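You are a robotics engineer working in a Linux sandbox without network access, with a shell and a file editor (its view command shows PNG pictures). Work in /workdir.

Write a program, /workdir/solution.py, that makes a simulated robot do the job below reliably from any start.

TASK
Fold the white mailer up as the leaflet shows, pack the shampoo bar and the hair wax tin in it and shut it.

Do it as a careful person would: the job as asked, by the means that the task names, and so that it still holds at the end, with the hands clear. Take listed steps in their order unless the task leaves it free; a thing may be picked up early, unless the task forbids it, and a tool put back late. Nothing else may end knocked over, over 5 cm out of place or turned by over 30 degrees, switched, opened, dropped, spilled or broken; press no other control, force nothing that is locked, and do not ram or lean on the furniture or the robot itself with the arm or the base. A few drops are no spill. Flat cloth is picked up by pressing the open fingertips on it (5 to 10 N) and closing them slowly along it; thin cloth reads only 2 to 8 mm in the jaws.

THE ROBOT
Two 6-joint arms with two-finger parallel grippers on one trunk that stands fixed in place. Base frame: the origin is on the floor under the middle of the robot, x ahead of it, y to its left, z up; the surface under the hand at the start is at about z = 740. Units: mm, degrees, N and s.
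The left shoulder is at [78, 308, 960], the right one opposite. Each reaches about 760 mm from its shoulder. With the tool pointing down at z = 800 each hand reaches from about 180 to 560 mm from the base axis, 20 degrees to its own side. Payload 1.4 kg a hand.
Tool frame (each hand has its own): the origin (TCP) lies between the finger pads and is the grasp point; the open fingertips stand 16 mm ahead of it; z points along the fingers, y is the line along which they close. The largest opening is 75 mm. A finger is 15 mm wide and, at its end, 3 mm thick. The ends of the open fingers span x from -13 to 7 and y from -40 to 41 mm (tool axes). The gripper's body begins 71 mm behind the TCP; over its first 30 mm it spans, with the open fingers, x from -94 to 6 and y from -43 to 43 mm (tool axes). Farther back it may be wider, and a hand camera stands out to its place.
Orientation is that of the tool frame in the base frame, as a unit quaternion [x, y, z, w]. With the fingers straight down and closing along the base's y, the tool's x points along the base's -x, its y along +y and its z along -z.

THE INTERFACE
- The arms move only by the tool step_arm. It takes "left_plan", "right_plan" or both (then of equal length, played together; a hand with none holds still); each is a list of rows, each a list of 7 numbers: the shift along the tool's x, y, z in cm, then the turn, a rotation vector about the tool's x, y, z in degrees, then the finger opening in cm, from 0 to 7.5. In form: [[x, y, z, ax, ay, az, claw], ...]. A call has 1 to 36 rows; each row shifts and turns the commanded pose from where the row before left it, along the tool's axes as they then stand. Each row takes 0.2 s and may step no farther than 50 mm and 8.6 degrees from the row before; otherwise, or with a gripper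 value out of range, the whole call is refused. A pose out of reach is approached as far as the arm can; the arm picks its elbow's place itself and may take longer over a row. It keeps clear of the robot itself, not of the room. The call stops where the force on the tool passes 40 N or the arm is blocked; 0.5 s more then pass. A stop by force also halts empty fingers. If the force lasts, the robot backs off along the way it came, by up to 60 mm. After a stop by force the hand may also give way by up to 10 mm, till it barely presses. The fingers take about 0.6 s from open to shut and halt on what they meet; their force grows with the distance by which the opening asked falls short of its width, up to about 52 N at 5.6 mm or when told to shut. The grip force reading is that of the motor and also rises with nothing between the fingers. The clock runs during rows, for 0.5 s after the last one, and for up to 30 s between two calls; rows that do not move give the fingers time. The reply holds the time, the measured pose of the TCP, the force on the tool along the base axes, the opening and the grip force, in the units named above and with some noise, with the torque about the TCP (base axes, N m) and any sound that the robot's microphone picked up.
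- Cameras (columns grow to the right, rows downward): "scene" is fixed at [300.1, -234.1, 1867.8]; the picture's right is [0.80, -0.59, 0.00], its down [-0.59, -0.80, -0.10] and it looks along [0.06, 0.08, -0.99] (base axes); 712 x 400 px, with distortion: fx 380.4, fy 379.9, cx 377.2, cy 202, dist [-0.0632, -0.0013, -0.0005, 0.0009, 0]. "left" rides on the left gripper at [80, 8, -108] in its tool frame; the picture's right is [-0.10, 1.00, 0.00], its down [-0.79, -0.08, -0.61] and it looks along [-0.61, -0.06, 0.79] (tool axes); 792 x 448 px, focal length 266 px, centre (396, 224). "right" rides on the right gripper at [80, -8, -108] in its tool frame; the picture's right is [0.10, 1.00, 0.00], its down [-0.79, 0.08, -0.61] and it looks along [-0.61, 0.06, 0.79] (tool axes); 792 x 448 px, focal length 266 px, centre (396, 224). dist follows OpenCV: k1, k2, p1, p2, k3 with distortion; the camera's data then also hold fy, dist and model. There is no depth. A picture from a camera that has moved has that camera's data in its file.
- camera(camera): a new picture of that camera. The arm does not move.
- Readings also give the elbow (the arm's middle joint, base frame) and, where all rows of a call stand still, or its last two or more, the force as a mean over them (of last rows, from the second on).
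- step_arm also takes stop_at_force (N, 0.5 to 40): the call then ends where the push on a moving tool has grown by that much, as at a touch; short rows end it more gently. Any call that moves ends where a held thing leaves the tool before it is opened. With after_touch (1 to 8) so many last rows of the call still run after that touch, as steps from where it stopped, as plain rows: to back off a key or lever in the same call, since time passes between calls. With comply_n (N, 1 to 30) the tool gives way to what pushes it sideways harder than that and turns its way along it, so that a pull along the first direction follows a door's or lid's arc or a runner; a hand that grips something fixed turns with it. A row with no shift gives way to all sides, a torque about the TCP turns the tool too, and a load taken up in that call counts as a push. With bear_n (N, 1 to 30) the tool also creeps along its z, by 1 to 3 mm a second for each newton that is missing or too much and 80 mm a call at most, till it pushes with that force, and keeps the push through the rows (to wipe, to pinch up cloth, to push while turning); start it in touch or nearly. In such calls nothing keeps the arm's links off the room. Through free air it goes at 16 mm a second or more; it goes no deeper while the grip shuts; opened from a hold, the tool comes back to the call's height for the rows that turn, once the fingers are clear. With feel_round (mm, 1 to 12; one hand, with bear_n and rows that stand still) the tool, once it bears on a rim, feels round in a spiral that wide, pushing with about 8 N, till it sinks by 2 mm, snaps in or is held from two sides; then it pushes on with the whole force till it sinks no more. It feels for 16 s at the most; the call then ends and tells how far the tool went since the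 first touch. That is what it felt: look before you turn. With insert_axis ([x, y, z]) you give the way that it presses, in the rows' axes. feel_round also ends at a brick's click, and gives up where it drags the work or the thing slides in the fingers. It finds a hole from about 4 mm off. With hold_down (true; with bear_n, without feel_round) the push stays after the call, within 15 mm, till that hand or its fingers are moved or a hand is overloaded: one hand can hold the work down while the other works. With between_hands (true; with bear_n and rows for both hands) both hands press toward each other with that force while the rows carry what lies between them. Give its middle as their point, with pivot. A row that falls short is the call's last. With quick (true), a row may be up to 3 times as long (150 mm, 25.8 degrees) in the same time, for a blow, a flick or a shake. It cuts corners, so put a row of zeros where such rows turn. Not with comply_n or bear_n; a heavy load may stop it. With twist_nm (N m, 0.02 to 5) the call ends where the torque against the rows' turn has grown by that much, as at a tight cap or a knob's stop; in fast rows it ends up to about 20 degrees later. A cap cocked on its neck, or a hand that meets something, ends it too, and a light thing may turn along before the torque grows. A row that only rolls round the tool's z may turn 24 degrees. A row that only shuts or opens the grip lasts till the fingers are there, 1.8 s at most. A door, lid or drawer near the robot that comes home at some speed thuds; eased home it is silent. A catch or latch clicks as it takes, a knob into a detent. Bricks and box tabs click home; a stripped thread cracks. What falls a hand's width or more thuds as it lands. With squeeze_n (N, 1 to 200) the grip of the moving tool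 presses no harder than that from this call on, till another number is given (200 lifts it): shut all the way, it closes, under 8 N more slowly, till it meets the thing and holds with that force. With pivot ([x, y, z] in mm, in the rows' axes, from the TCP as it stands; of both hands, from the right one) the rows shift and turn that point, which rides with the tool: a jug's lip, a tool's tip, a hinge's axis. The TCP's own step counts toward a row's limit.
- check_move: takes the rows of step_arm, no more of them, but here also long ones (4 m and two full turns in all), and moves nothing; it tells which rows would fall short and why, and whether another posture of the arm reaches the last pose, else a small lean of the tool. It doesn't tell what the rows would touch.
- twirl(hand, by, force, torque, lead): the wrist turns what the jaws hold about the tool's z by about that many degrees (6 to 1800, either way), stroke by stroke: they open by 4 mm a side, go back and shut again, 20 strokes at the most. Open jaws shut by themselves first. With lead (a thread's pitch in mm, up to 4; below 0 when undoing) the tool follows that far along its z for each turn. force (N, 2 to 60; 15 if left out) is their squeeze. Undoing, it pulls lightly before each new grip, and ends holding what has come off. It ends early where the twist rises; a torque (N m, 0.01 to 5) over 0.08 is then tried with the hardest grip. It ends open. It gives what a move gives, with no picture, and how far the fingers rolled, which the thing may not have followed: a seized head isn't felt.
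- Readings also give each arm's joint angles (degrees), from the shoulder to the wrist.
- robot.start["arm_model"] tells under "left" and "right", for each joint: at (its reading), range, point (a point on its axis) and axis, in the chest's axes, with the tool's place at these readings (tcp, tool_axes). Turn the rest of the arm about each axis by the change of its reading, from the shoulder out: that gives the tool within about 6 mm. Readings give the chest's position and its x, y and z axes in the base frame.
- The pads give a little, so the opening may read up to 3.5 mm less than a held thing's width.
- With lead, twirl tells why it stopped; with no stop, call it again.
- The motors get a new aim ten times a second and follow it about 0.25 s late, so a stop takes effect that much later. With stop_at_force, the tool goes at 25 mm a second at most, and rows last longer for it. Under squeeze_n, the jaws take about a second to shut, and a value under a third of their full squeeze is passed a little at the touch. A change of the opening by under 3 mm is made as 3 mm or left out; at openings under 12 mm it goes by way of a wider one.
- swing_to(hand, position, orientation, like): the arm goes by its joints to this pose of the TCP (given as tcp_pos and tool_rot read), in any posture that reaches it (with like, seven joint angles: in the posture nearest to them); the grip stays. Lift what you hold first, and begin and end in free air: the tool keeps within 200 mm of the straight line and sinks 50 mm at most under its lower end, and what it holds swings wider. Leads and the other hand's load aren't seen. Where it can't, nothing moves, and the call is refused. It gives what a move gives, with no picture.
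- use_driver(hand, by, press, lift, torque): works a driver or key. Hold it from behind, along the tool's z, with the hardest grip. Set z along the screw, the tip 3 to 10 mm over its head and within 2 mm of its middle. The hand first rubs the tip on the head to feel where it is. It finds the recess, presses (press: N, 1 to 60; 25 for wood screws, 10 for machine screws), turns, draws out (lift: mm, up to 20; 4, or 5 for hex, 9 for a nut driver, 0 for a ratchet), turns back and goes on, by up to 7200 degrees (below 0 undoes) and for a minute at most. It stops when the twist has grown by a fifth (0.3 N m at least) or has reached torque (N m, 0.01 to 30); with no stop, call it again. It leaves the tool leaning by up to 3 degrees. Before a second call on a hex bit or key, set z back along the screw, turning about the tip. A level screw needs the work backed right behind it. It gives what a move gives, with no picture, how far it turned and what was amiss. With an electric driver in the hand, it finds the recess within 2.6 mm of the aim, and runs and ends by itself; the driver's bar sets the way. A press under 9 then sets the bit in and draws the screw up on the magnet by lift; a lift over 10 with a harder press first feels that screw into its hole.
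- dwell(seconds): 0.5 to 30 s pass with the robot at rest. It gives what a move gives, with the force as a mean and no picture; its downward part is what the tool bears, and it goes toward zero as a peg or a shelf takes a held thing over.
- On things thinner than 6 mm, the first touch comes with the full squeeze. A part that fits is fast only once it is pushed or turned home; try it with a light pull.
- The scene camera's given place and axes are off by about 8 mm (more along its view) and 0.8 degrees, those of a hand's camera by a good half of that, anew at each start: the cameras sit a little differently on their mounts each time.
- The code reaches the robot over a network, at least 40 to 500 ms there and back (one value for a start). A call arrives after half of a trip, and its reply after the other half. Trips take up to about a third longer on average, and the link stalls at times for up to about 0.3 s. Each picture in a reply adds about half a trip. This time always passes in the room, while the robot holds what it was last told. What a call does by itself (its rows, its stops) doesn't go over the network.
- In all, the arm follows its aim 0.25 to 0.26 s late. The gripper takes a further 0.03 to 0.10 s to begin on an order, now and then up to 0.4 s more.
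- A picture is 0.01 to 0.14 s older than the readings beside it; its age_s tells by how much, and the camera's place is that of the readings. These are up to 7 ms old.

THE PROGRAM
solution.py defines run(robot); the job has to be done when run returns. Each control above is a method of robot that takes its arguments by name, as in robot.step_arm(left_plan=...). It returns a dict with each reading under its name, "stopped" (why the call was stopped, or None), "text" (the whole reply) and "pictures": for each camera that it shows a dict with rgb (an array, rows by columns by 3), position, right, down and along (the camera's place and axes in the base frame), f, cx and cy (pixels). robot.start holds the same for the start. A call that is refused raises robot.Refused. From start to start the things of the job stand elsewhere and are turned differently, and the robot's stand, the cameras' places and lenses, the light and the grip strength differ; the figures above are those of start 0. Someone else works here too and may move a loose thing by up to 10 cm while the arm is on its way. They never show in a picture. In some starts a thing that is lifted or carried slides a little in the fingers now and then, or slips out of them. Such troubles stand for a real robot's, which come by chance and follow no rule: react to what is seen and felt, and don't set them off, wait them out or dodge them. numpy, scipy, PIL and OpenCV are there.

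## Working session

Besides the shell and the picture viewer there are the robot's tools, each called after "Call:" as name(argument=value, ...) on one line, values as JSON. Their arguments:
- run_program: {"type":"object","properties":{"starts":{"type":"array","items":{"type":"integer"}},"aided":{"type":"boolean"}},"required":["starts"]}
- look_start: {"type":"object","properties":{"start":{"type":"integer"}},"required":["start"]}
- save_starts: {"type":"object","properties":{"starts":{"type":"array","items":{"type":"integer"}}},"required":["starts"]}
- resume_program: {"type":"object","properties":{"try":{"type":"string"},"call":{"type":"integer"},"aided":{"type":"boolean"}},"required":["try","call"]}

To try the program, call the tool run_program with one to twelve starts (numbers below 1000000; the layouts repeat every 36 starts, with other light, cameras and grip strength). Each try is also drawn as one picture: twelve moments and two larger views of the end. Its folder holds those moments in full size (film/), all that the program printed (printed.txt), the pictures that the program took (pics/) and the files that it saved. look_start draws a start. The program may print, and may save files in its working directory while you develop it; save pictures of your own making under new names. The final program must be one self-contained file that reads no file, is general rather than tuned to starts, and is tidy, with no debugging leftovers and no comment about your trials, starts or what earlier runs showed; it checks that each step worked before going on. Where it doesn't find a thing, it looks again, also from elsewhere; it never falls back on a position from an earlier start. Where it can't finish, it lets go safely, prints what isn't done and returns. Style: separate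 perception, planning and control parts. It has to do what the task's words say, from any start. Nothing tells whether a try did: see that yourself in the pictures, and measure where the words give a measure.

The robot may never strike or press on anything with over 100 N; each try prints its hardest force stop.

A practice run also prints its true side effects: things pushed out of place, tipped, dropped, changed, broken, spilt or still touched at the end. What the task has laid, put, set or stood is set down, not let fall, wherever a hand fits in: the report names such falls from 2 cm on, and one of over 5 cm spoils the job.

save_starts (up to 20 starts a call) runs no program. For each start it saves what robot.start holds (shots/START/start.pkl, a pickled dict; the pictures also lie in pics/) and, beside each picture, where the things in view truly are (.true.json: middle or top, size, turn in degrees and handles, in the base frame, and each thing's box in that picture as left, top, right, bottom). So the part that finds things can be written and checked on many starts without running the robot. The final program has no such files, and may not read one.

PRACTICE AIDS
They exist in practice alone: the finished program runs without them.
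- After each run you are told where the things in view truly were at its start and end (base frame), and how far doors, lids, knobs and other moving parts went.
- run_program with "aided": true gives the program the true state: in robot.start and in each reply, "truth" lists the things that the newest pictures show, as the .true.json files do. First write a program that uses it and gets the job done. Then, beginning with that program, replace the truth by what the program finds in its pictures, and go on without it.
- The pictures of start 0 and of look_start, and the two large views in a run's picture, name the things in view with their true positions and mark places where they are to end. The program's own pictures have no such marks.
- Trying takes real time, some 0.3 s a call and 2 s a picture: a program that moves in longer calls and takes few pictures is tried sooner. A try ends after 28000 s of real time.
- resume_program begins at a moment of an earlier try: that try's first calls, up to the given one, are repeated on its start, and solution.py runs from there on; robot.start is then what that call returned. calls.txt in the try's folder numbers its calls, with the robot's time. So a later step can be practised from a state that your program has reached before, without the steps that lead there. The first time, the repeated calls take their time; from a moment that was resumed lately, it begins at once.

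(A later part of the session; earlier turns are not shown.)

Call:
run_program(starts=[140,141,145,146,147,148,149,150], aided=true)

```text
start 140: the program ran to its end; ended at 999 s after 544 calls; force stops 0; side effects: none; picture: runs/088_start140/film.png
truly, at the start (base frame, mm): white mailer middle [401.0, 131.0, 741.0], turned -74.0 degrees; shampoo bar middle [530.0, 534.0, 750.0], turned -167.0 degrees; white mailer inside top [405.0, 132.0, 743.0], turned -74.0 degrees; hair wax tin middle [529.0, -151.0, 749.0], turned 48.0 degrees; white mailer left inner wall middle [352.0, 305.0, 741.0], turned to -0.0 degrees (shut 90.0, open 0.0); white mailer left wall top middle [361.0, 274.0, 741.0], turned to -0.0 degrees (shut 90.0, open 0.0); white mailer left front ear middle [296.0, 208.0, 741.0], turned to -0.0 degrees (shut 90.0, open 0.0); white mailer left outer wall middle [370.0, 241.0, 741.0], turned to -0.0 degrees (shut 90.0, open 0.0); white mailer left back ear middle [451.0, 252.0, 741.0], turned to 0.0 degrees (shut 90.0, open 0.0); white mailer right inner wall middle [450.0, -43.0, 741.0], turned to -0.0 degrees (shut 90.0, open 0.0)
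truly, at the end (base frame, mm): shampoo bar middle [401.0, -41.0, 753.0], turned 176.0 degrees; hair wax tin middle [413.0, 25.0, 752.0], turned 44.0 degrees; white mailer right wall top middle [407.0, -88.0, 802.0], turned to 94.0 degrees (shut 90.0, open 0.0); white mailer left wall top middle [420.0, 72.0, 802.0], turned to 93.8 degrees (shut 90.0, open 0.0); white mailer right outer wall middle [407.0, -91.0, 772.0], turned to 89.6 degrees (shut 90.0, open 0.0); white mailer right lid wing middle [406.0, -80.0, 788.0], turned to 88.8 degrees (shut 90.0, open 0.0); white mailer left outer wall middle [420.0, 75.0, 772.0], turned to 89.6 degrees (shut 90.0, open 0.0); white mailer left lid wing middle [417.0, 65.0, 788.0], turned to 88.8 degrees (shut 90.0, open 0.0); white mailer right inner wall middle [408.0, -84.0, 772.0], turned to 85.4 degrees (shut 90.0, open 0.0); white mailer left inner wall middle [419.0, 68.0, 772.0], turned to 85.5 degrees (shut 90.0, open 0.0); white mailer tuck flap middle [366.0, -4.0, 791.0], turned to 97.2 degrees (shut 90.0, open 0.0); white mailer lid middle [415.0, -8.0, 810.0], turned to 80.8 degrees (shut 90.0, open 0.0); white mailer front wall middle [362.0, -4.0, 772.0], turned to 89.1 degrees (shut 90.0, open 0.0); white mailer back wall middle [465.0, -12.0, 772.0], turned to 90.2 degrees (shut 90.0, open 0.0)
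truly, parts that move: white mailer left inner wall turns from 90 (shut) to 0 (open) degrees: -0 at the start, -0 to 113.3 on the way, 85.5 at the end; white mailer left wall top turns from 90 (shut) to 0 (open) degrees: -0 at the start, -0 to 94.8 on the way, 93.8 at the end; white mailer left front ear turns from 90 (shut) to 0 (open) degrees: -0 at the start, -17.3 to 163.6 on the way, 89.4 at the end; white mailer left outer wall turns from 90 (shut) to 0 (open) degrees: -0 at the start, -0 to 90.5 on the way, 89.6 at the end; white mailer left back ear turns from 90 (shut) to 0 (open) degrees: 0 at the start, -14.2 to 168.5 on the way, 89.5 at the end; white mailer right inner wall turns from 90 (shut) to 0 (open) degrees: -0 at the start, -0 to 111.3 on the way, 85.4 at the end; white mailer left lid wing turns from 90 (shut) to 0 (open) degrees: 0 at the start, 0 to 147 on the way, 88.8 at the end; white mailer front wall turns from 90 (shut) to 0 (open) degrees: 0 at the start, 0 to 142.6 on the way, 89.1 at the end

start 141: the program ran to its end; ended at 1116 s after 611 calls; force stops 0; side effects: none; picture: runs/088_start141/film.png
truly, at the start (base frame, mm): white mailer middle [375.0, 95.0, 741.0], turned 150.0 degrees; shampoo bar middle [346.0, 289.0, 750.0], turned 132.0 degrees; white mailer inside top [373.0, 91.0, 743.0], turned 150.0 degrees; hair wax tin middle [345.0, -296.0, 749.0], turned 8.0 degrees; white mailer right front ear middle [327.0, 216.0, 741.0], turned to -0.0 degrees (shut 90.0, open 0.0); white mailer left lid wing middle [374.0, -93.0, 741.0], turned to 0.0 degrees (shut 90.0, open 0.0); white mailer lid middle [293.0, -45.0, 741.0], turned to -0.0 degrees (shut 90.0, open 0.0); white mailer tuck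 flap middle [254.0, -112.0, 741.0], turned to -0.0 degrees (shut 90.0, open 0.0); white mailer right outer wall middle [277.0, 152.0, 741.0], turned to -0.0 degrees (shut 90.0, open 0.0); white mailer right wall top middle [247.0, 170.0, 741.0], turned to -0.0 degrees (shut 90.0, open 0.0); white mailer back wall middle [333.0, 24.0, 741.0], turned to -0.0 degrees (shut 90.0, open 0.0); white mailer left back ear middle [423.0, -27.0, 741.0], turned to 0.0 degrees (shut 90.0, open 0.0); white mailer right inner wall middle [219.0, 186.0, 741.0], turned to -0.0 degrees (shut 90.0, open 0.0); white mailer front wall middle [416.0, 165.0, 741.0], turned to 0.0 degrees (shut 90.0, open 0.0); white mailer right lid wing middle [211.0, 2.0, 741.0], turned to 0.0 degrees (shut 90.0, open 0.0); white mailer right back ear middle [246.0, 77.0, 741.0], turned to 0.0 degrees (shut 90.0, open 0.0)
truly, at the end (base frame, mm): white mailer middle [362.0, 256.0, 741.0], turned -70.0 degrees; shampoo bar middle [371.0, 221.0, 753.0], turned -164.0 degrees; white mailer inside top [366.0, 258.0, 743.0], turned -70.0 degrees; hair wax tin middle [354.0, 294.0, 752.0], turned 84.0 degrees; white mailer left lid wing middle [346.0, 329.0, 837.0], turned to 85.5 degrees (shut 90.0, open 0.0); white mailer tuck flap middle [344.0, 250.0, 895.0], turned to 54.7 degrees (shut 90.0, open 0.0); white mailer lid middle [390.0, 266.0, 847.0], turned to 27.8 degrees (shut 90.0, open 0.0); white mailer left wall top middle [335.0, 332.0, 802.0], turned to 93.4 degrees (shut 90.0, open 0.0); white mailer left outer wall middle [333.0, 335.0, 772.0], turned to 89.6 degrees (shut 90.0, open 0.0); white mailer left inner wall middle [336.0, 328.0, 772.0], turned to 85.9 degrees (shut 90.0, open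 0.0); white mailer right lid wing middle [396.0, 191.0, 837.0], turned to 88.5 degrees (shut 90.0, open 0.0); white mailer back wall middle [411.0, 274.0, 772.0], turned to 89.1 degrees (shut 90.0, open 0.0); white mailer front wall middle [313.0, 238.0, 772.0], turned to 89.6 degrees (shut 90.0, open 0.0); white mailer right wall top middle [389.0, 181.0, 802.0], turned to 94.5 degrees (shut 90.0, open 0.0); white mailer right inner wall middle [388.0, 184.0, 772.0], turned to 84.9 degrees (shut 90.0, open 0.0); white mailer right outer wall middle [390.0, 178.0, 772.0], turned to 89.6 degrees (shut 90.0, open 0.0)
truly, parts that move: white mailer right front ear turns from 90 (shut) to 0 (open) degrees: -0 at the start, -12.9 to 167.1 on the way, 89.5 at the end; white mailer left lid wing turns from 90 (shut) to 0 (open) degrees: 0 at the start, -1.9 to 145.2 on the way, 85.5 at the end; white mailer lid turns from 90 (shut) to 0 (open) degrees: -0 at the start, -23 to 63.2 on the way, 27.8 at the end; white mailer tuck flap turns from 90 (shut) to 0 (open) degrees: -0 at the start, -1.2 to 103.5 on the way, 54.7 at the end; white mailer right outer wall turns from 90 (shut) to 0 (open) degrees: -0 at the start, -0 to 90.5 on the way, 89.6 at the end; white mailer right wall top turns from 90 (shut) to 0 (open) degrees: -0 at the start, -0 to 98.6 on the way, 94.5 at the end; white mailer back wall turns from 90 (shut) to 0 (open) degrees: -0 at the start, -0 to 144.4 on the way, 89.1 at the end; white mailer left back ear turns from 90 (shut) to 0 (open) degrees: 0 at the start, -22.2 to 162.8 on the way, 89.4 at the end
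Trouble when trying to shut the lid: the lid is not shut.
Trouble when trying to shut the lid: the mailer does not look as it should.
Trouble when trying to shut the lid: the mailer does not look as it should.
Trouble when trying to shut the lid: the mailer does not look as it should.
Trouble when trying to shut the lid: the mailer does not look as it should.

start 145: the program ran to its end; ended at 1057 s after 614 calls; force stops 0; side effects: none; picture: runs/088_start145/film.png
truly, at the start (base frame, mm): white mailer middle [438.0, -46.0, 741.0], turned -85.0 degrees; shampoo bar middle [620.0, 158.0, 750.0], turned 40.0 degrees; white mailer inside top [442.0, -45.0, 743.0], turned -85.0 degrees; hair wax tin middle [585.0, -242.0, 749.0], turned 14.0 degrees; white mailer right inner wall middle [455.0, -226.0, 741.0], turned to -0.0 degrees (shut 90.0, open 0.0); white mailer left inner wall middle [422.0, 134.0, 741.0], turned to -0.0 degrees (shut 90.0, open 0.0); white mailer right wall top middle [452.0, -193.0, 741.0], turned to -0.0 degrees (shut 90.0, open 0.0); white mailer right front ear middle [368.0, -155.0, 741.0], turned to -0.0 degrees (shut 90.0, open 0.0)
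truly, at the end (base frame, mm): white mailer left wall top middle [403.0, 111.0, 802.0], turned to 93.9 degrees (shut 90.0, open 0.0); white mailer left outer wall middle [403.0, 115.0, 772.0], turned to 89.6 degrees (shut 90.0, open 0.0); white mailer left inner wall middle [403.0, 107.0, 772.0], turned to 85.4 degrees (shut 90.0, open 0.0); white mailer left lid wing middle [404.0, 103.0, 778.0], turned to 89.0 degrees (shut 90.0, open 0.0); white mailer right wall top middle [400.0, -49.0, 802.0], turned to 94.2 degrees (shut 90.0, open 0.0); white mailer right outer wall middle [400.0, -52.0, 772.0], turned to 89.6 degrees (shut 90.0, open 0.0); white mailer right inner wall middle [400.0, -45.0, 772.0], turned to 85.1 degrees (shut 90.0, open 0.0); white mailer right lid wing middle [401.0, -41.0, 778.0], turned to 90.4 degrees (shut 90.0, open 0.0); white mailer lid middle [401.0, 31.0, 800.0], turned to 91.4 degrees (shut 90.0, open 0.0); white mailer front wall middle [349.0, 32.0, 772.0], turned to 89.3 degrees (shut 90.0, open 0.0); white mailer tuck flap middle [352.0, 32.0, 771.0], turned to 88.1 degrees (shut 90.0, open 0.0); white mailer back wall middle [452.0, 30.0, 772.0], turned to 91.1 degrees (shut 90.0, open 0.0)
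truly, parts that move: white mailer right inner wall turns from 90 (shut) to 0 (open) degrees: -0 at the start, -0 to 112.9 on the way, 85.1 at the end; white mailer left inner wall turns from 90 (shut) to 0 (open) degrees: -0 at the start, -0 to 116.4 on the way, 85.4 at the end; white mailer right wall top turns from 90 (shut) to 0 (open) degrees: -0 at the start, -0 to 99 on the way, 94.2 at the end; white mailer right front ear turns from 90 (shut) to 0 (open) degrees: -0 at the start, -10.9 to 163.4 on the way, 89.9 at the end; white mailer right outer wall turns from 90 (shut) to 0 (open) degrees: -0 at the start, -0 to 90.4 on the way, 89.6 at the end; white mailer left wall top turns from 90 (shut) to 0 (open) degrees: -0 at the start, -0 to 94.2 on the way, 93.9 at the end; white mailer right back ear turns from 90 (shut) to 0 (open) degrees: 0 at the start, -22.5 to 168.1 on the way, 90 at the end; white mailer front wall turns from 90 (shut) to 0 (open) degrees: 0 at the start, 0 to 140.1 on the way, 89.3 at the end
Trouble when trying to fold the left wall: injected before roll_over.
Trouble when trying to fold the right wall: injected before lock_wall.

start 146: the program ran to its end; ended at 1304 s after 645 calls; force stops 0; side effects: none; picture: runs/088_start146/film.png
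truly, at the start (base frame, mm): white mailer middle [476.0, 48.0, 741.0], turned -56.0 degrees; shampoo bar middle [521.0, 404.0, 750.0], turned 46.0 degrees; white mailer inside top [480.0, 51.0, 743.0], turned -56.0 degrees; hair wax tin middle [539.0, -269.0, 749.0], turned -123.0 degrees; white mailer left inner wall middle [374.0, 198.0, 741.0], turned to -0.0 degrees (shut 90.0, open 0.0); white mailer left wall top middle [393.0, 171.0, 741.0], turned to -0.0 degrees (shut 90.0, open 0.0); white mailer left outer wall middle [412.0, 143.0, 741.0], turned to -0.0 degrees (shut 90.0, open 0.0)
truly, at the end (base frame, mm): white mailer left wall top middle [411.0, 145.0, 802.0], turned to 93.8 degrees (shut 90.0, open 0.0); white mailer left outer wall middle [411.0, 148.0, 772.0], turned to 89.6 degrees (shut 90.0, open 0.0); white mailer left lid wing middle [412.0, 137.0, 778.0], turned to 89.0 degrees (shut 90.0, open 0.0); white mailer left inner wall middle [410.0, 141.0, 772.0], turned to 85.5 degrees (shut 90.0, open 0.0); white mailer lid middle [410.0, 65.0, 800.0], turned to 91.5 degrees (shut 90.0, open 0.0); white mailer front wall middle [357.0, 65.0, 772.0], turned to 89.3 degrees (shut 90.0, open 0.0); white mailer tuck flap middle [360.0, 65.0, 771.0], turned to 88.1 degrees (shut 90.0, open 0.0); white mailer back wall middle [460.0, 64.0, 772.0], turned to 91.1 degrees (shut 90.0, open 0.0); white mailer right wall top middle [408.0, -16.0, 802.0], turned to 94.2 degrees (shut 90.0, open 0.0); white mailer right outer wall middle [408.0, -19.0, 772.0], turned to 89.6 degrees (shut 90.0, open 0.0); white mailer right inner wall middle [408.0, -12.0, 772.0], turned to 85.1 degrees (shut 90.0, open 0.0); white mailer right lid wing middle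 [410.0, -7.0, 778.0], turned to 91.1 degrees (shut 90.0, open 0.0)
truly, parts that move: white mailer left inner wall turns from 90 (shut) to 0 (open) degrees: -0 at the start, -0 to 115.7 on the way, 85.5 at the end; white mailer left wall top turns from 90 (shut) to 0 (open) degrees: -0 at the start, -0 to 97 on the way, 93.8 at the end; white mailer left outer wall turns from 90 (shut) to 0 (open) degrees: -0 at the start, -0 to 90.5 on the way, 89.6 at the end; white mailer left back ear turns from 90 (shut) to 0 (open) degrees: 0 at the start, -21.1 to 162.7 on the way, 89.4 at the end; white mailer left front ear turns from 90 (shut) to 0 (open) degrees: -0 at the start, -18.2 to 165.8 on the way, 89.4 at the end; white mailer left lid wing turns from 90 (shut) to 0 (open) degrees: 0 at the start, 0 to 146.4 on the way, 89 at the end; white mailer right front ear turns from 90 (shut) to 0 (open) degrees: -0 at the start, -18.2 to 165.3 on the way, 90 at the end; white mailer back wall turns from 90 (shut) to 0 (open) degrees: -0 at the start, -0 to 144 on the way, 91.1 at the end
Trouble when trying to fold the left wall: injected before lock_wall.
Trouble when trying to fold the right wall: injected before roll_over.
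Trouble when trying to fold the right wall: the mailer does not look as it should.

start 147: the program ran to its end; ended at 1145 s after 570 calls; force stops 0; side effects: none; picture: runs/088_start147/film.png
truly, at the start (base frame, mm): white mailer middle [510.0, 78.0, 741.0], turned 71.0 degrees; shampoo bar middle [416.0, 330.0, 750.0], turned 156.0 degrees; white mailer inside top [506.0, 79.0, 743.0], turned 71.0 degrees; hair wax tin middle [341.0, -192.0, 749.0], turned -88.0 degrees; white mailer left lid wing middle [325.0, 40.0, 741.0], turned to 0.0 degrees (shut 90.0, open 0.0); white mailer left back ear middle [400.0, 6.0, 741.0], turned to 0.0 degrees (shut 90.0, open 0.0); white mailer left inner wall middle [452.0, -94.0, 741.0], turned to -0.0 degrees (shut 90.0, open 0.0); white mailer left wall top middle [462.0, -63.0, 741.0], turned to -0.0 degrees (shut 90.0, open 0.0); white mailer left outer wall middle [473.0, -30.0, 741.0], turned to -0.0 degrees (shut 90.0, open 0.0); white mailer lid middle [356.0, 130.0, 741.0], turned to -0.0 degrees (shut 90.0, open 0.0); white mailer tuck flap middle [283.0, 154.0, 741.0], turned to -0.0 degrees (shut 90.0, open 0.0); white mailer back wall middle [432.0, 104.0, 741.0], turned to -0.0 degrees (shut 90.0, open 0.0); white mailer left front ear middle [553.0, -45.0, 741.0], turned to -0.0 degrees (shut 90.0, open 0.0); white mailer right lid wing middle [386.0, 219.0, 741.0], turned to 0.0 degrees (shut 90.0, open 0.0); white mailer front wall middle [587.0, 51.0, 741.0], turned to 0.0 degrees (shut 90.0, open 0.0); white mailer right back ear middle [466.0, 200.0, 741.0], turned to 0.0 degrees (shut 90.0, open 0.0)
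truly, at the end (base frame, mm): white mailer right wall top middle [419.0, -77.0, 802.0], turned to 94.3 degrees (shut 90.0, open 0.0); white mailer left wall top middle [414.0, 83.0, 802.0], turned to 93.9 degrees (shut 90.0, open 0.0); white mailer right outer wall middle [419.0, -80.0, 772.0], turned to 89.6 degrees (shut 90.0, open 0.0); white mailer left outer wall middle [414.0, 87.0, 772.0], turned to 89.6 degrees (shut 90.0, open 0.0); white mailer right inner wall middle [419.0, -73.0, 772.0], turned to 85.0 degrees (shut 90.0, open 0.0); white mailer right lid wing middle [420.0, -69.0, 778.0], turned to 89.0 degrees (shut 90.0, open 0.0); white mailer left inner wall middle [414.0, 79.0, 772.0], turned to 85.4 degrees (shut 90.0, open 0.0); white mailer left lid wing middle [416.0, 75.0, 778.0], turned to 89.0 degrees (shut 90.0, open 0.0); white mailer lid middle [417.0, 3.0, 800.0], turned to 91.5 degrees (shut 90.0, open 0.0); white mailer front wall middle [365.0, 1.0, 772.0], turned to 89.3 degrees (shut 90.0, open 0.0); white mailer back wall middle [468.0, 5.0, 772.0], turned to 91.1 degrees (shut 90.0, open 0.0)
truly, parts that move: white mailer left lid wing turns from 90 (shut) to 0 (open) degrees: 0 at the start, 0 to 147.6 on the way, 89 at the end; white mailer left back ear turns from 90 (shut) to 0 (open) degrees: 0 at the start, -22.4 to 158.2 on the way, 89.4 at the end; white mailer left inner wall turns from 90 (shut) to 0 (open) degrees: -0 at the start, -0 to 112.1 on the way, 85.4 at the end; white mailer left wall top turns from 90 (shut) to 0 (open) degrees: -0 at the start, -0 to 98.1 on the way, 93.9 at the end; white mailer left outer wall turns from 90 (shut) to 0 (open) degrees: -0 at the start, -0 to 90.5 on the way, 89.6 at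 the end; white mailer lid turns from 90 (shut) to 0 (open) degrees: -0 at the start, -21.1 to 91.5 on the way, 91.5 at the end; white mailer tuck flap turns from 90 (shut) to 0 (open) degrees: -0 at the start, -2.1 to 105.2 on the way, 88.1 at the end; white mailer back wall turns from 90 (shut) to 0 (open) degrees: -0 at the start, -0 to 144.5 on the way, 91.1 at the end

start 148: the program ran to its end; ended at 1030 s after 574 calls; force stops 0; side effects: none; picture: runs/088_start148/film.png
truly, at the start (base frame, mm): white mailer middle [456.0, 20.0, 741.0], turned -148.0 degrees; shampoo bar middle [330.0, 271.0, 750.0], turned -54.0 degrees; white mailer inside top [458.0, 17.0, 743.0], turned -148.0 degrees; hair wax tin middle [370.0, -248.0, 749.0], turned -161.0 degrees; white mailer right back ear middle [413.0, -103.0, 741.0], turned to 0.0 degrees (shut 90.0, open 0.0); white mailer right lid wing middle [464.0, -168.0, 741.0], turned to 0.0 degrees (shut 90.0, open 0.0); white mailer right inner wall middle [304.0, -77.0, 741.0], turned to -0.0 degrees (shut 90.0, open 0.0); white mailer right wall top middle [331.0, -59.0, 741.0], turned to -0.0 degrees (shut 90.0, open 0.0); white mailer right outer wall middle [360.0, -41.0, 741.0], turned to -0.0 degrees (shut 90.0, open 0.0); white mailer back wall middle [500.0, -49.0, 741.0], turned to -0.0 degrees (shut 90.0, open 0.0); white mailer lid middle [543.0, -117.0, 741.0], turned to -0.0 degrees (shut 90.0, open 0.0); white mailer right front ear middle [326.0, 33.0, 741.0], turned to -0.0 degrees (shut 90.0, open 0.0); white mailer front wall middle [412.0, 89.0, 741.0], turned to 0.0 degrees (shut 90.0, open 0.0); white mailer tuck flap middle [584.0, -182.0, 741.0], turned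 to -0.0 degrees (shut 90.0, open 0.0); white mailer left front ear middle [499.0, 143.0, 741.0], turned to -0.0 degrees (shut 90.0, open 0.0); white mailer left lid wing middle [623.0, -66.0, 741.0], turned to 0.0 degrees (shut 90.0, open 0.0)
truly, at the end (base frame, mm): white mailer left wall top middle [411.0, 77.0, 802.0], turned to 93.9 degrees (shut 90.0, open 0.0); white mailer right wall top middle [411.0, -83.0, 802.0], turned to 94.1 degrees (shut 90.0, open 0.0); white mailer left outer wall middle [411.0, 81.0, 772.0], turned to 89.6 degrees (shut 90.0, open 0.0); white mailer right outer wall middle [411.0, -86.0, 772.0], turned to 89.6 degrees (shut 90.0, open 0.0); white mailer left inner wall middle [411.0, 74.0, 772.0], turned to 85.4 degrees (shut 90.0, open 0.0); white mailer left lid wing middle [412.0, 70.0, 778.0], turned to 89.0 degrees (shut 90.0, open 0.0); white mailer right inner wall middle [411.0, -79.0, 772.0], turned to 85.2 degrees (shut 90.0, open 0.0); white mailer right lid wing middle [412.0, -74.0, 778.0], turned to 93.1 degrees (shut 90.0, open 0.0); white mailer lid middle [411.0, -3.0, 800.0], turned to 91.5 degrees (shut 90.0, open 0.0); white mailer front wall middle [359.0, -3.0, 772.0], turned to 89.3 degrees (shut 90.0, open 0.0); white mailer back wall middle [462.0, -3.0, 772.0], turned to 91.1 degrees (shut 90.0, open 0.0)
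truly, parts that move: white mailer right back ear turns from 90 (shut) to 0 (open) degrees: 0 at the start, -21.5 to 171.6 on the way, 90.1 at the end; white mailer right lid wing turns from 90 (shut) to 0 (open) degrees: 0 at the start, -0.8 to 157.3 on the way, 93.1 at the end; white mailer right inner wall turns from 90 (shut) to 0 (open) degrees: -0 at the start, -0 to 109.9 on the way, 85.2 at the end; white mailer right wall top turns from 90 (shut) to 0 (open) degrees: -0 at the start, -0.1 to 98.5 on the way, 94.1 at the end; white mailer right outer wall turns from 90 (shut) to 0 (open) degrees: -0 at the start, -0 to 90.5 on the way, 89.6 at the end; white mailer back wall turns from 90 (shut) to 0 (open) degrees: -0 at the start, -0 to 144.2 on the way, 91.1 at the end; white mailer lid turns from 90 (shut) to 0 (open) degrees: -0 at the start, -21 to 91.5 on the way, 91.5 at the end; white mailer right front ear turns from 90 (shut) to 0 (open) degrees: -0 at the start, -7.5 to 165.7 on the way, 89.7 at the end

start 149: the program ran to its end; ended at 1050 s after 569 calls; force stops 0; side effects: none; picture: runs/088_start149/film.png
truly, at the start (base frame, mm): white mailer middle [383.0, -21.0, 741.0], turned -159.0 degrees; shampoo bar middle [275.0, 219.0, 750.0], turned 174.0 degrees; white mailer inside top [384.0, -25.0, 743.0], turned -159.0 degrees; hair wax tin middle [477.0, -337.0, 749.0], turned 152.0 degrees; white mailer right lid wing middle [352.0, -206.0, 741.0], turned to 0.0 degrees (shut 90.0, open 0.0); white mailer right back ear middle [315.0, -133.0, 741.0], turned to 0.0 degrees (shut 90.0, open 0.0); white mailer lid middle [440.0, -173.0, 741.0], turned to -0.0 degrees (shut 90.0, open 0.0); white mailer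 back wall middle [412.0, -98.0, 741.0], turned to -0.0 degrees (shut 90.0, open 0.0); white mailer tuck flap middle [467.0, -245.0, 741.0], turned to -0.0 degrees (shut 90.0, open 0.0); white mailer right outer wall middle [276.0, -62.0, 741.0], turned to -0.0 degrees (shut 90.0, open 0.0); white mailer right wall top middle [244.0, -74.0, 741.0], turned to -0.0 degrees (shut 90.0, open 0.0); white mailer right front ear middle [258.0, 18.0, 741.0], turned to -0.0 degrees (shut 90.0, open 0.0); white mailer right inner wall middle [213.0, -85.0, 741.0], turned to -0.0 degrees (shut 90.0, open 0.0); white mailer left lid wing middle [528.0, -140.0, 741.0], turned to 0.0 degrees (shut 90.0, open 0.0); white mailer front wall middle [354.0, 55.0, 741.0], turned to 0.0 degrees (shut 90.0, open 0.0); white mailer left back ear middle [507.0, -60.0, 741.0], turned to 0.0 degrees (shut 90.0, open 0.0)
truly, at the end (base frame, mm): white mailer left wall top middle [428.0, 77.0, 802.0], turned to 92.9 degrees (shut 90.0, open 0.0); white mailer right wall top middle [429.0, -83.0, 802.0], turned to 94.1 degrees (shut 90.0, open 0.0); white mailer left outer wall middle [428.0, 81.0, 772.0], turned to 89.6 degrees (shut 90.0, open 0.0); white mailer right outer wall middle [429.0, -86.0, 772.0], turned to 89.6 degrees (shut 90.0, open 0.0); white mailer left inner wall middle [428.0, 74.0, 772.0], turned to 86.4 degrees (shut 90.0, open 0.0); white mailer right inner wall middle [429.0, -79.0, 772.0], turned to 85.2 degrees (shut 90.0, open 0.0); white mailer left lid wing middle [429.0, 70.0, 778.0], turned to 89.0 degrees (shut 90.0, open 0.0); white mailer right lid wing middle [430.0, -75.0, 778.0], turned to 89.6 degrees (shut 90.0, open 0.0); white mailer lid middle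 [429.0, -3.0, 800.0], turned to 91.5 degrees (shut 90.0, open 0.0); white mailer front wall middle [377.0, -3.0, 772.0], turned to 89.3 degrees (shut 90.0, open 0.0); white mailer tuck flap middle [380.0, -3.0, 771.0], turned to 88.1 degrees (shut 90.0, open 0.0); white mailer back wall middle [479.0, -2.0, 772.0], turned to 91.1 degrees (shut 90.0, open 0.0)
truly, parts that move: white mailer right lid wing turns from 90 (shut) to 0 (open) degrees: 0 at the start, 0 to 151.4 on the way, 89.6 at the end; white mailer right back ear turns from 90 (shut) to 0 (open) degrees: 0 at the start, -20.7 to 172 on the way, 89.9 at the end; white mailer lid turns from 90 (shut) to 0 (open) degrees: -0 at the start, -23.5 to 91.5 on the way, 91.5 at the end; white mailer back wall turns from 90 (shut) to 0 (open) degrees: -0 at the start, -0 to 143.9 on the way, 91.1 at the end; white mailer tuck flap turns from 90 (shut) to 0 (open) degrees: -0 at the start, -1.7 to 107.2 on the way, 88.1 at the end; white mailer right outer wall turns from 90 (shut) to 0 (open) degrees: -0 at the start, -0 to 90.5 on the way, 89.6 at the end; white mailer right wall top turns from 90 (shut) to 0 (open) degrees: -0 at the start, -0 to 99.1 on the way, 94.1 at the end; white mailer right front ear turns from 90 (shut) to 0 (open) degrees: -0 at the start, -14 to 163 on the way, 89.7 at the end

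start 150: the program ran to its end; ended at 1150 s after 559 calls; force stops 0; side effects: none; picture: runs/088_start150/film.png
truly, at the start (base frame, mm): white mailer middle [349.0, -161.0, 741.0], turned -122.0 degrees; shampoo bar middle [374.0, 177.0, 750.0], turned 83.0 degrees; white mailer inside top [352.0, -163.0, 743.0], turned -122.0 degrees; hair wax tin middle [523.0, -425.0, 749.0], turned 58.0 degrees; white mailer left front ear middle [336.0, -31.0, 741.0], turned to -0.0 degrees (shut 90.0, open 0.0); white mailer front wall middle [280.0, -117.0, 741.0], turned to 0.0 degrees (shut 90.0, open 0.0); white mailer left outer wall middle [410.0, -64.0, 741.0], turned to -0.0 degrees (shut 90.0, open 0.0); white mailer left wall top middle [428.0, -36.0, 741.0], turned to -0.0 degrees (shut 90.0, open 0.0); white mailer left inner wall middle [446.0, -8.0, 741.0], turned to -0.0 degrees (shut 90.0, open 0.0); white mailer right front ear middle [226.0, -204.0, 741.0], turned to -0.0 degrees (shut 90.0, open 0.0); white mailer left back ear middle [472.0, -117.0, 741.0], turned to 0.0 degrees (shut 90.0, open 0.0); white mailer back wall middle [418.0, -205.0, 741.0], turned to -0.0 degrees (shut 90.0, open 0.0); white mailer right outer wall middle [288.0, -257.0, 741.0], turned to -0.0 degrees (shut 90.0, open 0.0); white mailer right inner wall middle [252.0, -313.0, 741.0], turned to -0.0 degrees (shut 90.0, open 0.0); white mailer right wall top middle [269.0, -285.0, 741.0], turned to -0.0 degrees (shut 90.0, open 0.0); white mailer right back ear middle [362.0, -290.0, 741.0], turned to 0.0 degrees (shut 90.0, open 0.0)
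truly, at the end (base frame, mm): white mailer left wall top middle [417.0, 87.0, 802.0], turned to 93.8 degrees (shut 90.0, open 0.0); white mailer right wall top middle [419.0, -73.0, 802.0], turned to 94.1 degrees (shut 90.0, open 0.0); white mailer left outer wall middle [417.0, 91.0, 772.0], turned to 89.6 degrees (shut 90.0, open 0.0); white mailer left inner wall middle [417.0, 84.0, 772.0], turned to 85.6 degrees (shut 90.0, open 0.0); white mailer right outer wall middle [419.0, -76.0, 772.0], turned to 89.6 degrees (shut 90.0, open 0.0); white mailer left lid wing middle [419.0, 80.0, 778.0], turned to 89.0 degrees (shut 90.0, open 0.0); white mailer right inner wall middle [419.0, -69.0, 772.0], turned to 85.3 degrees (shut 90.0, open 0.0); white mailer right lid wing middle [421.0, -65.0, 778.0], turned to 89.0 degrees (shut 90.0, open 0.0); white mailer lid middle [419.0, 7.0, 800.0], turned to 91.5 degrees (shut 90.0, open 0.0); white mailer front wall middle [366.0, 7.0, 772.0], turned to 89.3 degrees (shut 90.0, open 0.0); white mailer tuck flap middle [369.0, 7.0, 771.0], turned to 88.1 degrees (shut 90.0, open 0.0); white mailer back wall middle [469.0, 8.0, 772.0], turned to 91.1 degrees (shut 90.0, open 0.0)
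truly, parts that move: white mailer left front ear turns from 90 (shut) to 0 (open) degrees: -0 at the start, -13.7 to 164 on the way, 89.4 at the end; white mailer front wall turns from 90 (shut) to 0 (open) degrees: 0 at the start, 0 to 141.5 on the way, 89.3 at the end; white mailer left outer wall turns from 90 (shut) to 0 (open) degrees: -0 at the start, -0 to 90.5 on the way, 89.6 at the end; white mailer left wall top turns from 90 (shut) to 0 (open) degrees: -0 at the start, -0 to 97.2 on the way, 93.8 at the end; white mailer left inner wall turns from 90 (shut) to 0 (open) degrees: -0 at the start, -0 to 115.1 on the way, 85.6 at the end; white mailer right front ear turns from 90 (shut) to 0 (open) degrees: -0 at the start, -13.7 to 164.4 on the way, 89.8 at the end; white mailer left back ear turns from 90 (shut) to 0 (open) degrees: 0 at the start, -19.8 to 159.5 on the way, 89.4 at the end; white mailer back wall turns from 90 (shut) to 0 (open) degrees: -0 at the start, -0 to 143.5 on the way, 91.1 at the end
```

```bash
cd /workdir && awk '/==== .*shut the lid/{f=1} f' runs/088_start140/log.txt | cut -c1-260; grep -c leant runs/088_*/texts.txt
```

```text
==== 496 t922 shut the lid
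497 t926 press_wall:1929 r[79 11 73] d[-0 3 1] F[3 -5 1] w4 | 
  G 498-498 press_wall:1929 r 0.83/171 0.1s B[404 -1 -94] err[-8.8 8.3 0.7] topR=90/94 innerR=90/85 topL=90/94 | 
499 t927 press_wall:1929 r[79 9 71] d[-0 1 -1] F[1 -2 -0] w0 | 
500 t930 press_wall:1930 r[86 -2 57] d[7 -10 -7] F[3 -1 23] w0 | box[413 -8 741 -95 0]
  G 501-502 shut_lid:2056 ls 0.88/360 0.2s B[404 -1 -94] err[-9.1 6.7 0.7] topR=90/94 innerR=90/85 topL=90/94 innerL=90/85 | 
503 t936 shut_lid:2079 l[31 30 155] d[1 -2 -3] F[-1 -3 -1] w75 | 
504 t937 shut_lid:2079 l[30 33 156] d[-0 0 -1] F[-2 -7 -0] w75 | 
505 t939 follow:1426 l[30 21 162] d[-0 -1 0] F[-2 -9 -2] w75 | lid=2
506 t941 follow:1426 l[32 -11 157] d[2 3 4] F[-1 -3 1] w75 | lid=26
507 t942 follow:1426 l[32 -13 156] d[2 1 2] F[0 2 2] w75 | 
508 t943 follow:1426 l[30 -15 153] d[0 -1 -1] F[0 -0 3] w55 | lid=33
509 t944 follow:1426 l[30 -23 143] d[-0 -4 0] F[2 8 1] w50 | 
510 t945 follow:1426 l[30 -23 142] d[-0 -4 -1] F[-1 2 0] w50 | 
511 t946 follow:1426 l[30 -23 142] d[-0 -4 -1] F[-0 1 0] w50 | 
512 t948 follow:1426 l[29 -18 129] d[-1 0 0] F[2 2 1] w50 | tuck=76
513 t950 follow:1426 l[28 -14 113] d[-2 3 -2] F[0 2 2] w50 | tuck=95 lid=41
514 t952 follow:1426 l[28 -14 102] d[-2 -3 -1] F[-1 1 4] w46 | tuck=107 lid=47
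515 t953 follow:1426 l[29 -17 94] d[-1 -11 -1] F[-4 -3 6] w42 | tuck=113 lid=54
516 t954 follow:1426 l[28 -17 90] d[-2 -12 -5] F[-1 -1 6] w42 | lid=60
517 t955 follow:1426 l[27 -16 89] d[-2 -11 -6] F[-2 -3 7] w42 | 
518 t956 follow:1426 l[27 -16 86] d[-3 -9 -5] F[-2 -3 3] w42 | lid=64
519 t957 follow:1426 l[28 -17 86] d[-2 -10 -5] F[-2 -3 5] w42 | 
520 t958 follow:1426 l[27 -17 86] d[-3 -9 -6] F[-2 -2 5] w42 | 
521 t960 follow:1426 l[27 -18 79] d[-3 -8 -7] F[-1 -1 3] w42 | lid=71
522 t961 follow:1426 l[27 -18 79] d[-3 -8 -7] F[-1 -2 4] w42 | 
523 t962 follow:1426 l[27 -18 79] d[-3 -8 -7] F[-1 -5 4] w42 | 
524 t963 follow:1426 l[27 -19 70] d[-3 -7 -8] F[-1 -2 4] w42 | lid=78
525 t964 follow:1426 l[27 -19 69] d[-3 -7 -8] F[-1 -4 4] w42 | 
526 t965 follow:1426 l[27 -19 70] d[-3 -7 -8] F[-0 -2 2] w42 | 
527 t967 follow:1426 l[25 -40 71] d[-5 -7 -10] F[-1 -2 2] w48 | tuck=98
528 t968 follow:1426 l[25 -39 71] d[-5 -7 -10] F[0 -1 0] w48 | 
529 t969 follow:1426 l[25 -38 71] d[-5 -6 -9] F[0 -0 1] w48 | 
530 t970 follow:1426 l[30 -47 76] d[0 0 -2] F[1 1 -1] w48 | 
531 t972 follow:1426 l[33 -47 71] d[3 5 4] F[-1 -0 2] w48 | 
532 t973 follow:1426 l[33 -47 70] d[3 5 4] F[-1 0 2] w48 | 
533 t974 follow:1426 l[33 -47 70] d[3 4 4] F[1 1 2] w48 | 
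534 t975 shut_lid:2084 l[35 -47 66] d[5 6 10] F[-2 -1 9] w48 | lid=81
535 t976 shut_lid:2085 l[34 -48 63] d[4 4 8] F[-3 -2 9] w48 | 
537 t987 let_go:1399 l[32 -48 70] d[2 5 3] F[1 1 -2] w48 | 
538 t989 let_go:1400 l[-24 -69 95] d[1 0 0] F[3 1 -2] w48 | 
539 t993 let_go:1399 r[78 7 78] d[-0 -1 2] F[1 -1 -3] w0 | bar[401 -41 753 176 0]
540 t995 let_go:1400 r[111 -29 116] d[1 -2 -0] F[-2 2 -0] w0 | 
541 t998 shut_lid:2089 l[-335 -102 180] d[-0 -2 -0] F[0 3 -1] w73 r[344 -48 180] d[0 -0 -0] F[0 -3 -1] w75 | 
DONE 998.3 B[405 -1 -94] topR=90/94 topL=90/94 innerR=90/85 innerL=90/86 tuck=88/97 lid=92/81
bar[401 -41 753 176 0] tin[413 25 752 44 0] topR=94 topL=94 outerR=90 wingR=89 outerL=90 wingL=89 innerR=85 innerL=86 tuck=97 lid=81 front=89 back=90
runs/088_start140/texts.txt:1
runs/088_start141/texts.txt:0
runs/088_start145/texts.txt:0
runs/088_start146/texts.txt:0
runs/088_start147/texts.txt:0
runs/088_start148/texts.txt:0
runs/088_start149/texts.txt:0
runs/088_start150/texts.txt:0
```

```bash
cd /workdir && awk '/==== .*shut the lid/{f=1} f' runs/088_start141/log.txt | cut -c1-240 | head -90
```

```text
==== 498 t920 shut the lid
499 t924 press_wall:1929 r[80 8 73] d[0 0 1] F[2 -0 3] w0 | 
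  G 500-500 press_wall:1929 r 0.75/167 0.1s B[412 3 -88] err[-13.1 -5.3 -0.1] topR=90/94 innerR=90/85 topL=90/94 innerL=90/86 | 
501 t925 press_wall:1929 r[79 9 74] d[-0 1 2] F[-0 1 1] w0 | 
502 t926 press_wall:1929 r[79 8 72] d[-0 -0 -0] F[-0 2 3] w0 | 
503 t930 press_wall:1930 r[85 -1 55] d[6 -9 -9] F[0 -1 23] w0 | 
  G 504-505 shut_lid:2056 ls 0.85/335 0.2s B[412 3 -88] err[-12.8 -5.1 -0.3] topR=90/94 innerR=90/85 topL=90/94 | 
506 t935 shut_lid:2079 l[29 36 157] d[-1 1 0] F[-1 -4 -0] w75 | 
507 t936 follow:1426 l[30 23 161] d[-0 -2 -0] F[-1 -0 -0] w75 | lid=-2
508 t938 follow:1426 l[31 -12 157] d[1 2 4] F[-2 -2 2] w75 | lid=23 back=91
509 t940 follow:1426 l[31 -12 157] d[2 2 3] F[1 1 3] w75 | 
510 t940 follow:1426 l[30 -13 155] d[1 0 1] F[1 -1 3] w75 | 
511 t942 follow:1426 l[29 -14 151] d[-1 -0 -3] F[-2 -8 1] w56 | lid=31
512 t943 follow:1426 l[28 -24 144] d[-2 6 -1] F[1 5 -2] w72 | 
513 t944 follow:1426 l[29 -26 143] d[-1 4 -1] F[1 6 0] w72 | 
514 t945 follow:1426 l[28 -27 143] d[-1 3 -1] F[1 4 0] w72 | 
515 t947 follow:1426 l[31 -28 136] d[2 1 7] F[-1 4 1] w72 | 
516 t948 follow:1426 l[32 -28 134] d[2 1 5] F[-1 3 1] w72 | 
517 t949 follow:1426 l[32 -29 133] d[2 0 4] F[-1 1 1] w72 | lid=34
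518 t950 follow:1426 l[32 -28 122] d[3 -0 8] F[-0 2 5] w72 | tuck=64 lid=36
519 t951 follow:1426 l[33 -28 121] d[3 -1 7] F[-2 -1 5] w72 | 
520 t952 follow:1426 l[32 -28 120] d[2 0 6] F[-1 -3 6] w72 | 
522 t957 follow:1426 r[85 0 52] d[6 -8 -12] F[0 2 23] w0 | tuck=76 lid=28
523 t959 follow:1426 l[35 -15 110] d[5 7 8] F[-2 0 8] w69 | tuck=85
525 t964 follow:1426 r[84 3 55] d[4 -5 -9] F[-3 1 21] w0 | box[423 6 741 -89 0] bar[420 -26 753 -179 0] tin[416 40 752 69 0] tuck=60 lid=23
526 t966 follow:1426 l[35 -16 108] d[5 7 6] F[1 2 8] w69 | lid=28
527 t966 follow:1426 l[35 -17 108] d[5 6 6] F[1 3 7] w69 | 
528 t968 follow:1426 l[36 -9 107] d[6 7 13] F[-1 -1 5] w65 | tuck=70 lid=24
529 t969 follow:1426 l[36 -9 106] d[6 7 12] F[-1 0 7] w65 | 
530 t970 follow:1426 l[36 -9 105] d[6 7 12] F[-1 0 9] w65 | 
531 t971 follow:1426 l[36 -11 103] d[6 7 13] F[0 2 10] w66 | 
532 t972 follow:1426 l[35 -12 102] d[5 6 12] F[-0 1 10] w66 | lid=27
533 t973 follow:1426 l[35 -12 102] d[5 6 12] F[-0 -0 9] w66 | 
534 t974 follow:1426 l[35 -16 96] d[5 5 13] F[-1 1 8] w66 | wingR=92 lid=32
535 t975 follow:1426 l[35 -15 96] d[6 5 14] F[-2 1 10] w66 | 
536 t976 follow:1426 l[36 -15 96] d[6 5 14] F[-1 -0 9] w66 | 
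537 t978 follow:1426 l[35 -18 88] d[5 5 14] F[-2 -1 12] w66 | tuck=73 lid=40
538 t979 follow:1426 l[35 -17 88] d[5 5 14] F[-2 -2 11] w66 | 
539 t980 follow:1426 l[35 -18 88] d[5 5 14] F[-3 -2 10] w66 | 
540 t982 follow:1426 l[33 -33 88] d[3 10 11] F[1 4 2] w73 | tuck=60 lid=49
541 t983 follow:1426 l[32 -33 89] d[2 10 12] F[-0 5 1] w70 | box[421 6 741 -88 0] bar[418 -26 753 -178 0] tin[413 39 752 70 0] tuck=65
542 t984 follow:1426 l[32 -33 88] d[2 9 12] F[0 5 4] w70 | 
543 t986 follow:1426 l[32 -43 87] d[2 14 13] F[2 6 2] w70 | tuck=52 lid=54
544 t987 follow:1426 l[32 -46 86] d[2 12 12] F[2 6 3] w70 | tuck=48
545 t988 follow:1426 l[32 -48 85] d[2 10 11] F[2 6 2] w70 | wingR=95 tuck=44 lid=57 wingL=88
546 t989 follow:1426 l[33 -52 78] d[3 10 16] F[-2 0 9] w72 | tuck=37 lid=63
547 t990 follow:1426 l[33 -52 78] d[3 10 15] F[-4 1 8] w72 | 
548 t991 follow:1426 l[32 -52 78] d[3 10 15] F[-5 -1 8] w72 | 
549 t992 shut_lid:2084 l[42 -39 86] d[12 14 31] F[-2 -1 7] w65 | box[424 -4 742 -89 0] bar[421 -34 753 -179 0] tin[417 33 752 70 0] wingR=102 tuck=48 lid=59 back=88
550 t995 shut_lid:2085 l[44 -25 97] d[14 28 42] F[-5 -3 10] w57 | wingR=99 tuck=71 lid=43
552 t1006 let_go:1399 l[44 -18 108] d[15 34 41] F[3 4 -1] w54 | box[422 -5 741 -88 0] bar[420 -35 753 -177 0] tin[414 32 752 71 0] tuck=76 lid=33 back=91
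553 t1008 let_go:1400 l[1 -60 120] d[26 8 25] F[18 9 -6] w53 | box[373 32 742 -91 0] bar[369 2 753 179 0] tin[367 69 752 67 0] tuck=72 lid=27 wingL=86
554 t1012 let_go:1399 r[46 -31 72] d[-33 -39 -4] F[-9 -5 0] w0 | box[386 25 750 -90 6] bar[382 -3 764 -179 6] tin[378 64 756 69 6]
555 t1014 let_go:1400 r[111 -35 107] d[1 -8 -10] F[-2 2 -0] w0 | box[374 40 742 -91 0] bar[368 14 753 179 0] tin[371 79 752 67 0] tuck=68 wingR=89
556 t1017 shut_lid:2089 l[-361 -99 186] d[-22 -26 6] F[1 -2 -1] w75 r[341 -94 181] d[1 -1 1] F[-2 -1 -1] w75 | box[362 256 741 -70 0] bar[371 221 753 -164 0] tin[354 294 752 84 0] tuck=55
#### TROUBLE 559 Trouble('the lid is not shut')
560 t1023 withdraw:1350 l[-363 -100 190] d[-1 -0 4] F[1 -3 -2] w75 | 
561 t1024 withdraw:1350 l[-363 -100 190] d[-0 -0 4] F[0 1 0] w75 | 
562 t1025 withdraw:1350 l[-363 -100 222] d[-1 -0 6] F[1 -0 -1] w75 | 
563 t1027 withdraw:1353 l[-342 -73 187] d[-1 0 7] F[-1 2 0] w75 | 
564 t1028 withdraw:1350 r[341 -92 182] d[1 -0 0] F[0 -2 -0] w75 | 
565 t1029 withdraw:1350 r[341 -92 182] d[1 -0 0] F[-1 1 0] w75 | 
566 t1030 withdraw:1350 r[341 -91 212] d[1 0 1] F[-0 -1 -2] w75 | 
567 t1031 withdraw:1353 r[340 -90 182] d[2 0 2] F[-1 1 2] w75 | 
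  G 568-570 attempt:2133 slr FAILED 13.9s B[412 1 -89] err[49.7 -255.1 -18.6] tuck=48/55 wingL=90/86 lid=59/28 topL=90/93 innerL=90/86 wingR=80/88 topR=90/94 innerR=90/85 | 
#### TROUBLE 570 Trouble('the mailer does not look as it should')
571 t1046 withdraw:1350 l[-342 -74 187] d[0 -1 1] F[-0 -2 -1] w75 | 
572 t1047 withdraw:1350 l[-342 -74 187] d[0 -1 1] F[-1 -1 -2] w75 | 
573 t1048 withdraw:1350 l[-341 -74 215] d[0 -0 -1] F[-1 6 1] w75 | 
574 t1050 withdraw:1353 l[-341 -73 179] d[-0 0 -1] F[0 -1 0] w75 | 
575 t1051 withdraw:1350 r[341 -92 180] d[1 -1 -0] F[-0 0 -0] w75 | 
576 t1052 withdraw:1350 r[341 -92 180] d[1 -1 -0] F[0 -0 -0] w75 | 
577 t1053 withdraw:1350 r[341 -90 211] d[1 1 -0] F[-1 0 -1] w75 | 
578 t1054 withdraw:1353 r[339 -90 181] d[0 -0 1] F[1 1 3] w75 | 
  G 579-581 attempt:2133 slr FAILED 10.8s B[412 1 -89] err[49.7 -255.1 -18.6] wingL=90/86 tuck=0/55 lid=80/28 topL=90/93 innerL=90/86 wingR=80/88 topR=90/94 | 
#### TROUBLE 581 Trouble('the mailer does not look as it should')
582 t1066 withdraw:1350 l[-341 -74 178] d[0 -0 -1] F[0 -2 -2] w75 | 
583 t1067 withdraw:1350 l[-341 -74 178] d[0 -0 -1] F[-0 -1 -0] w75 | 
584 t1068 withdraw:1350 l[-342 -74 208] d[-0 -1 -1] F[1 -1 -2] w75 | 
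585 t1069 withdraw:1353 l[-340 -74 179] d[1 -1 -1] F[-2 0 2] w75 | 
586 t1070 withdraw:1350 r[339 -92 179] d[0 -1 -1] F[0 -0 0] w75 | 
587 t1071 withdraw:1350 r[339 -92 179] d[0 -1 -1] F[1 -1 -0] w75 | 
588 t1073 withdraw:1350 r[339 -90 210] d[0 0 -1] F[-0 -1 -0] w75 | 
589 t1074 withdraw:1353 r[340 -89 179] d[1 1 -1] F[1 -1 1] w75 | 
  G 590-592 attempt:2133 slr FAILED 11.7s B[412 1 -89] err[49.7 -255.1 -18.6] wingL=90/86 tuck=0/55 lid=96/28 topL=90/93 innerL=90/86 wingR=80/88 topR=90/94 innerR=90/85 | 
#### TROUBLE 592 Trouble('the mailer does not look as it should')
593 t1087 withdraw:1350 l[-340 -74 178] d[0 -0 -1] F[-1 1 1] w75 | 
594 t1088 withdraw:1350 l[-340 -75 178] d[0 -0 -1] F[0 -1 1] w75 | 
595 t1089 withdraw:1350 l[-340 -74 208] d[0 0 -1] F[0 1 -0] w75 | 
596 t1090 withdraw:1353 l[-341 -72 179] d[0 1 -1] F[0 1 1] w75 | 
```

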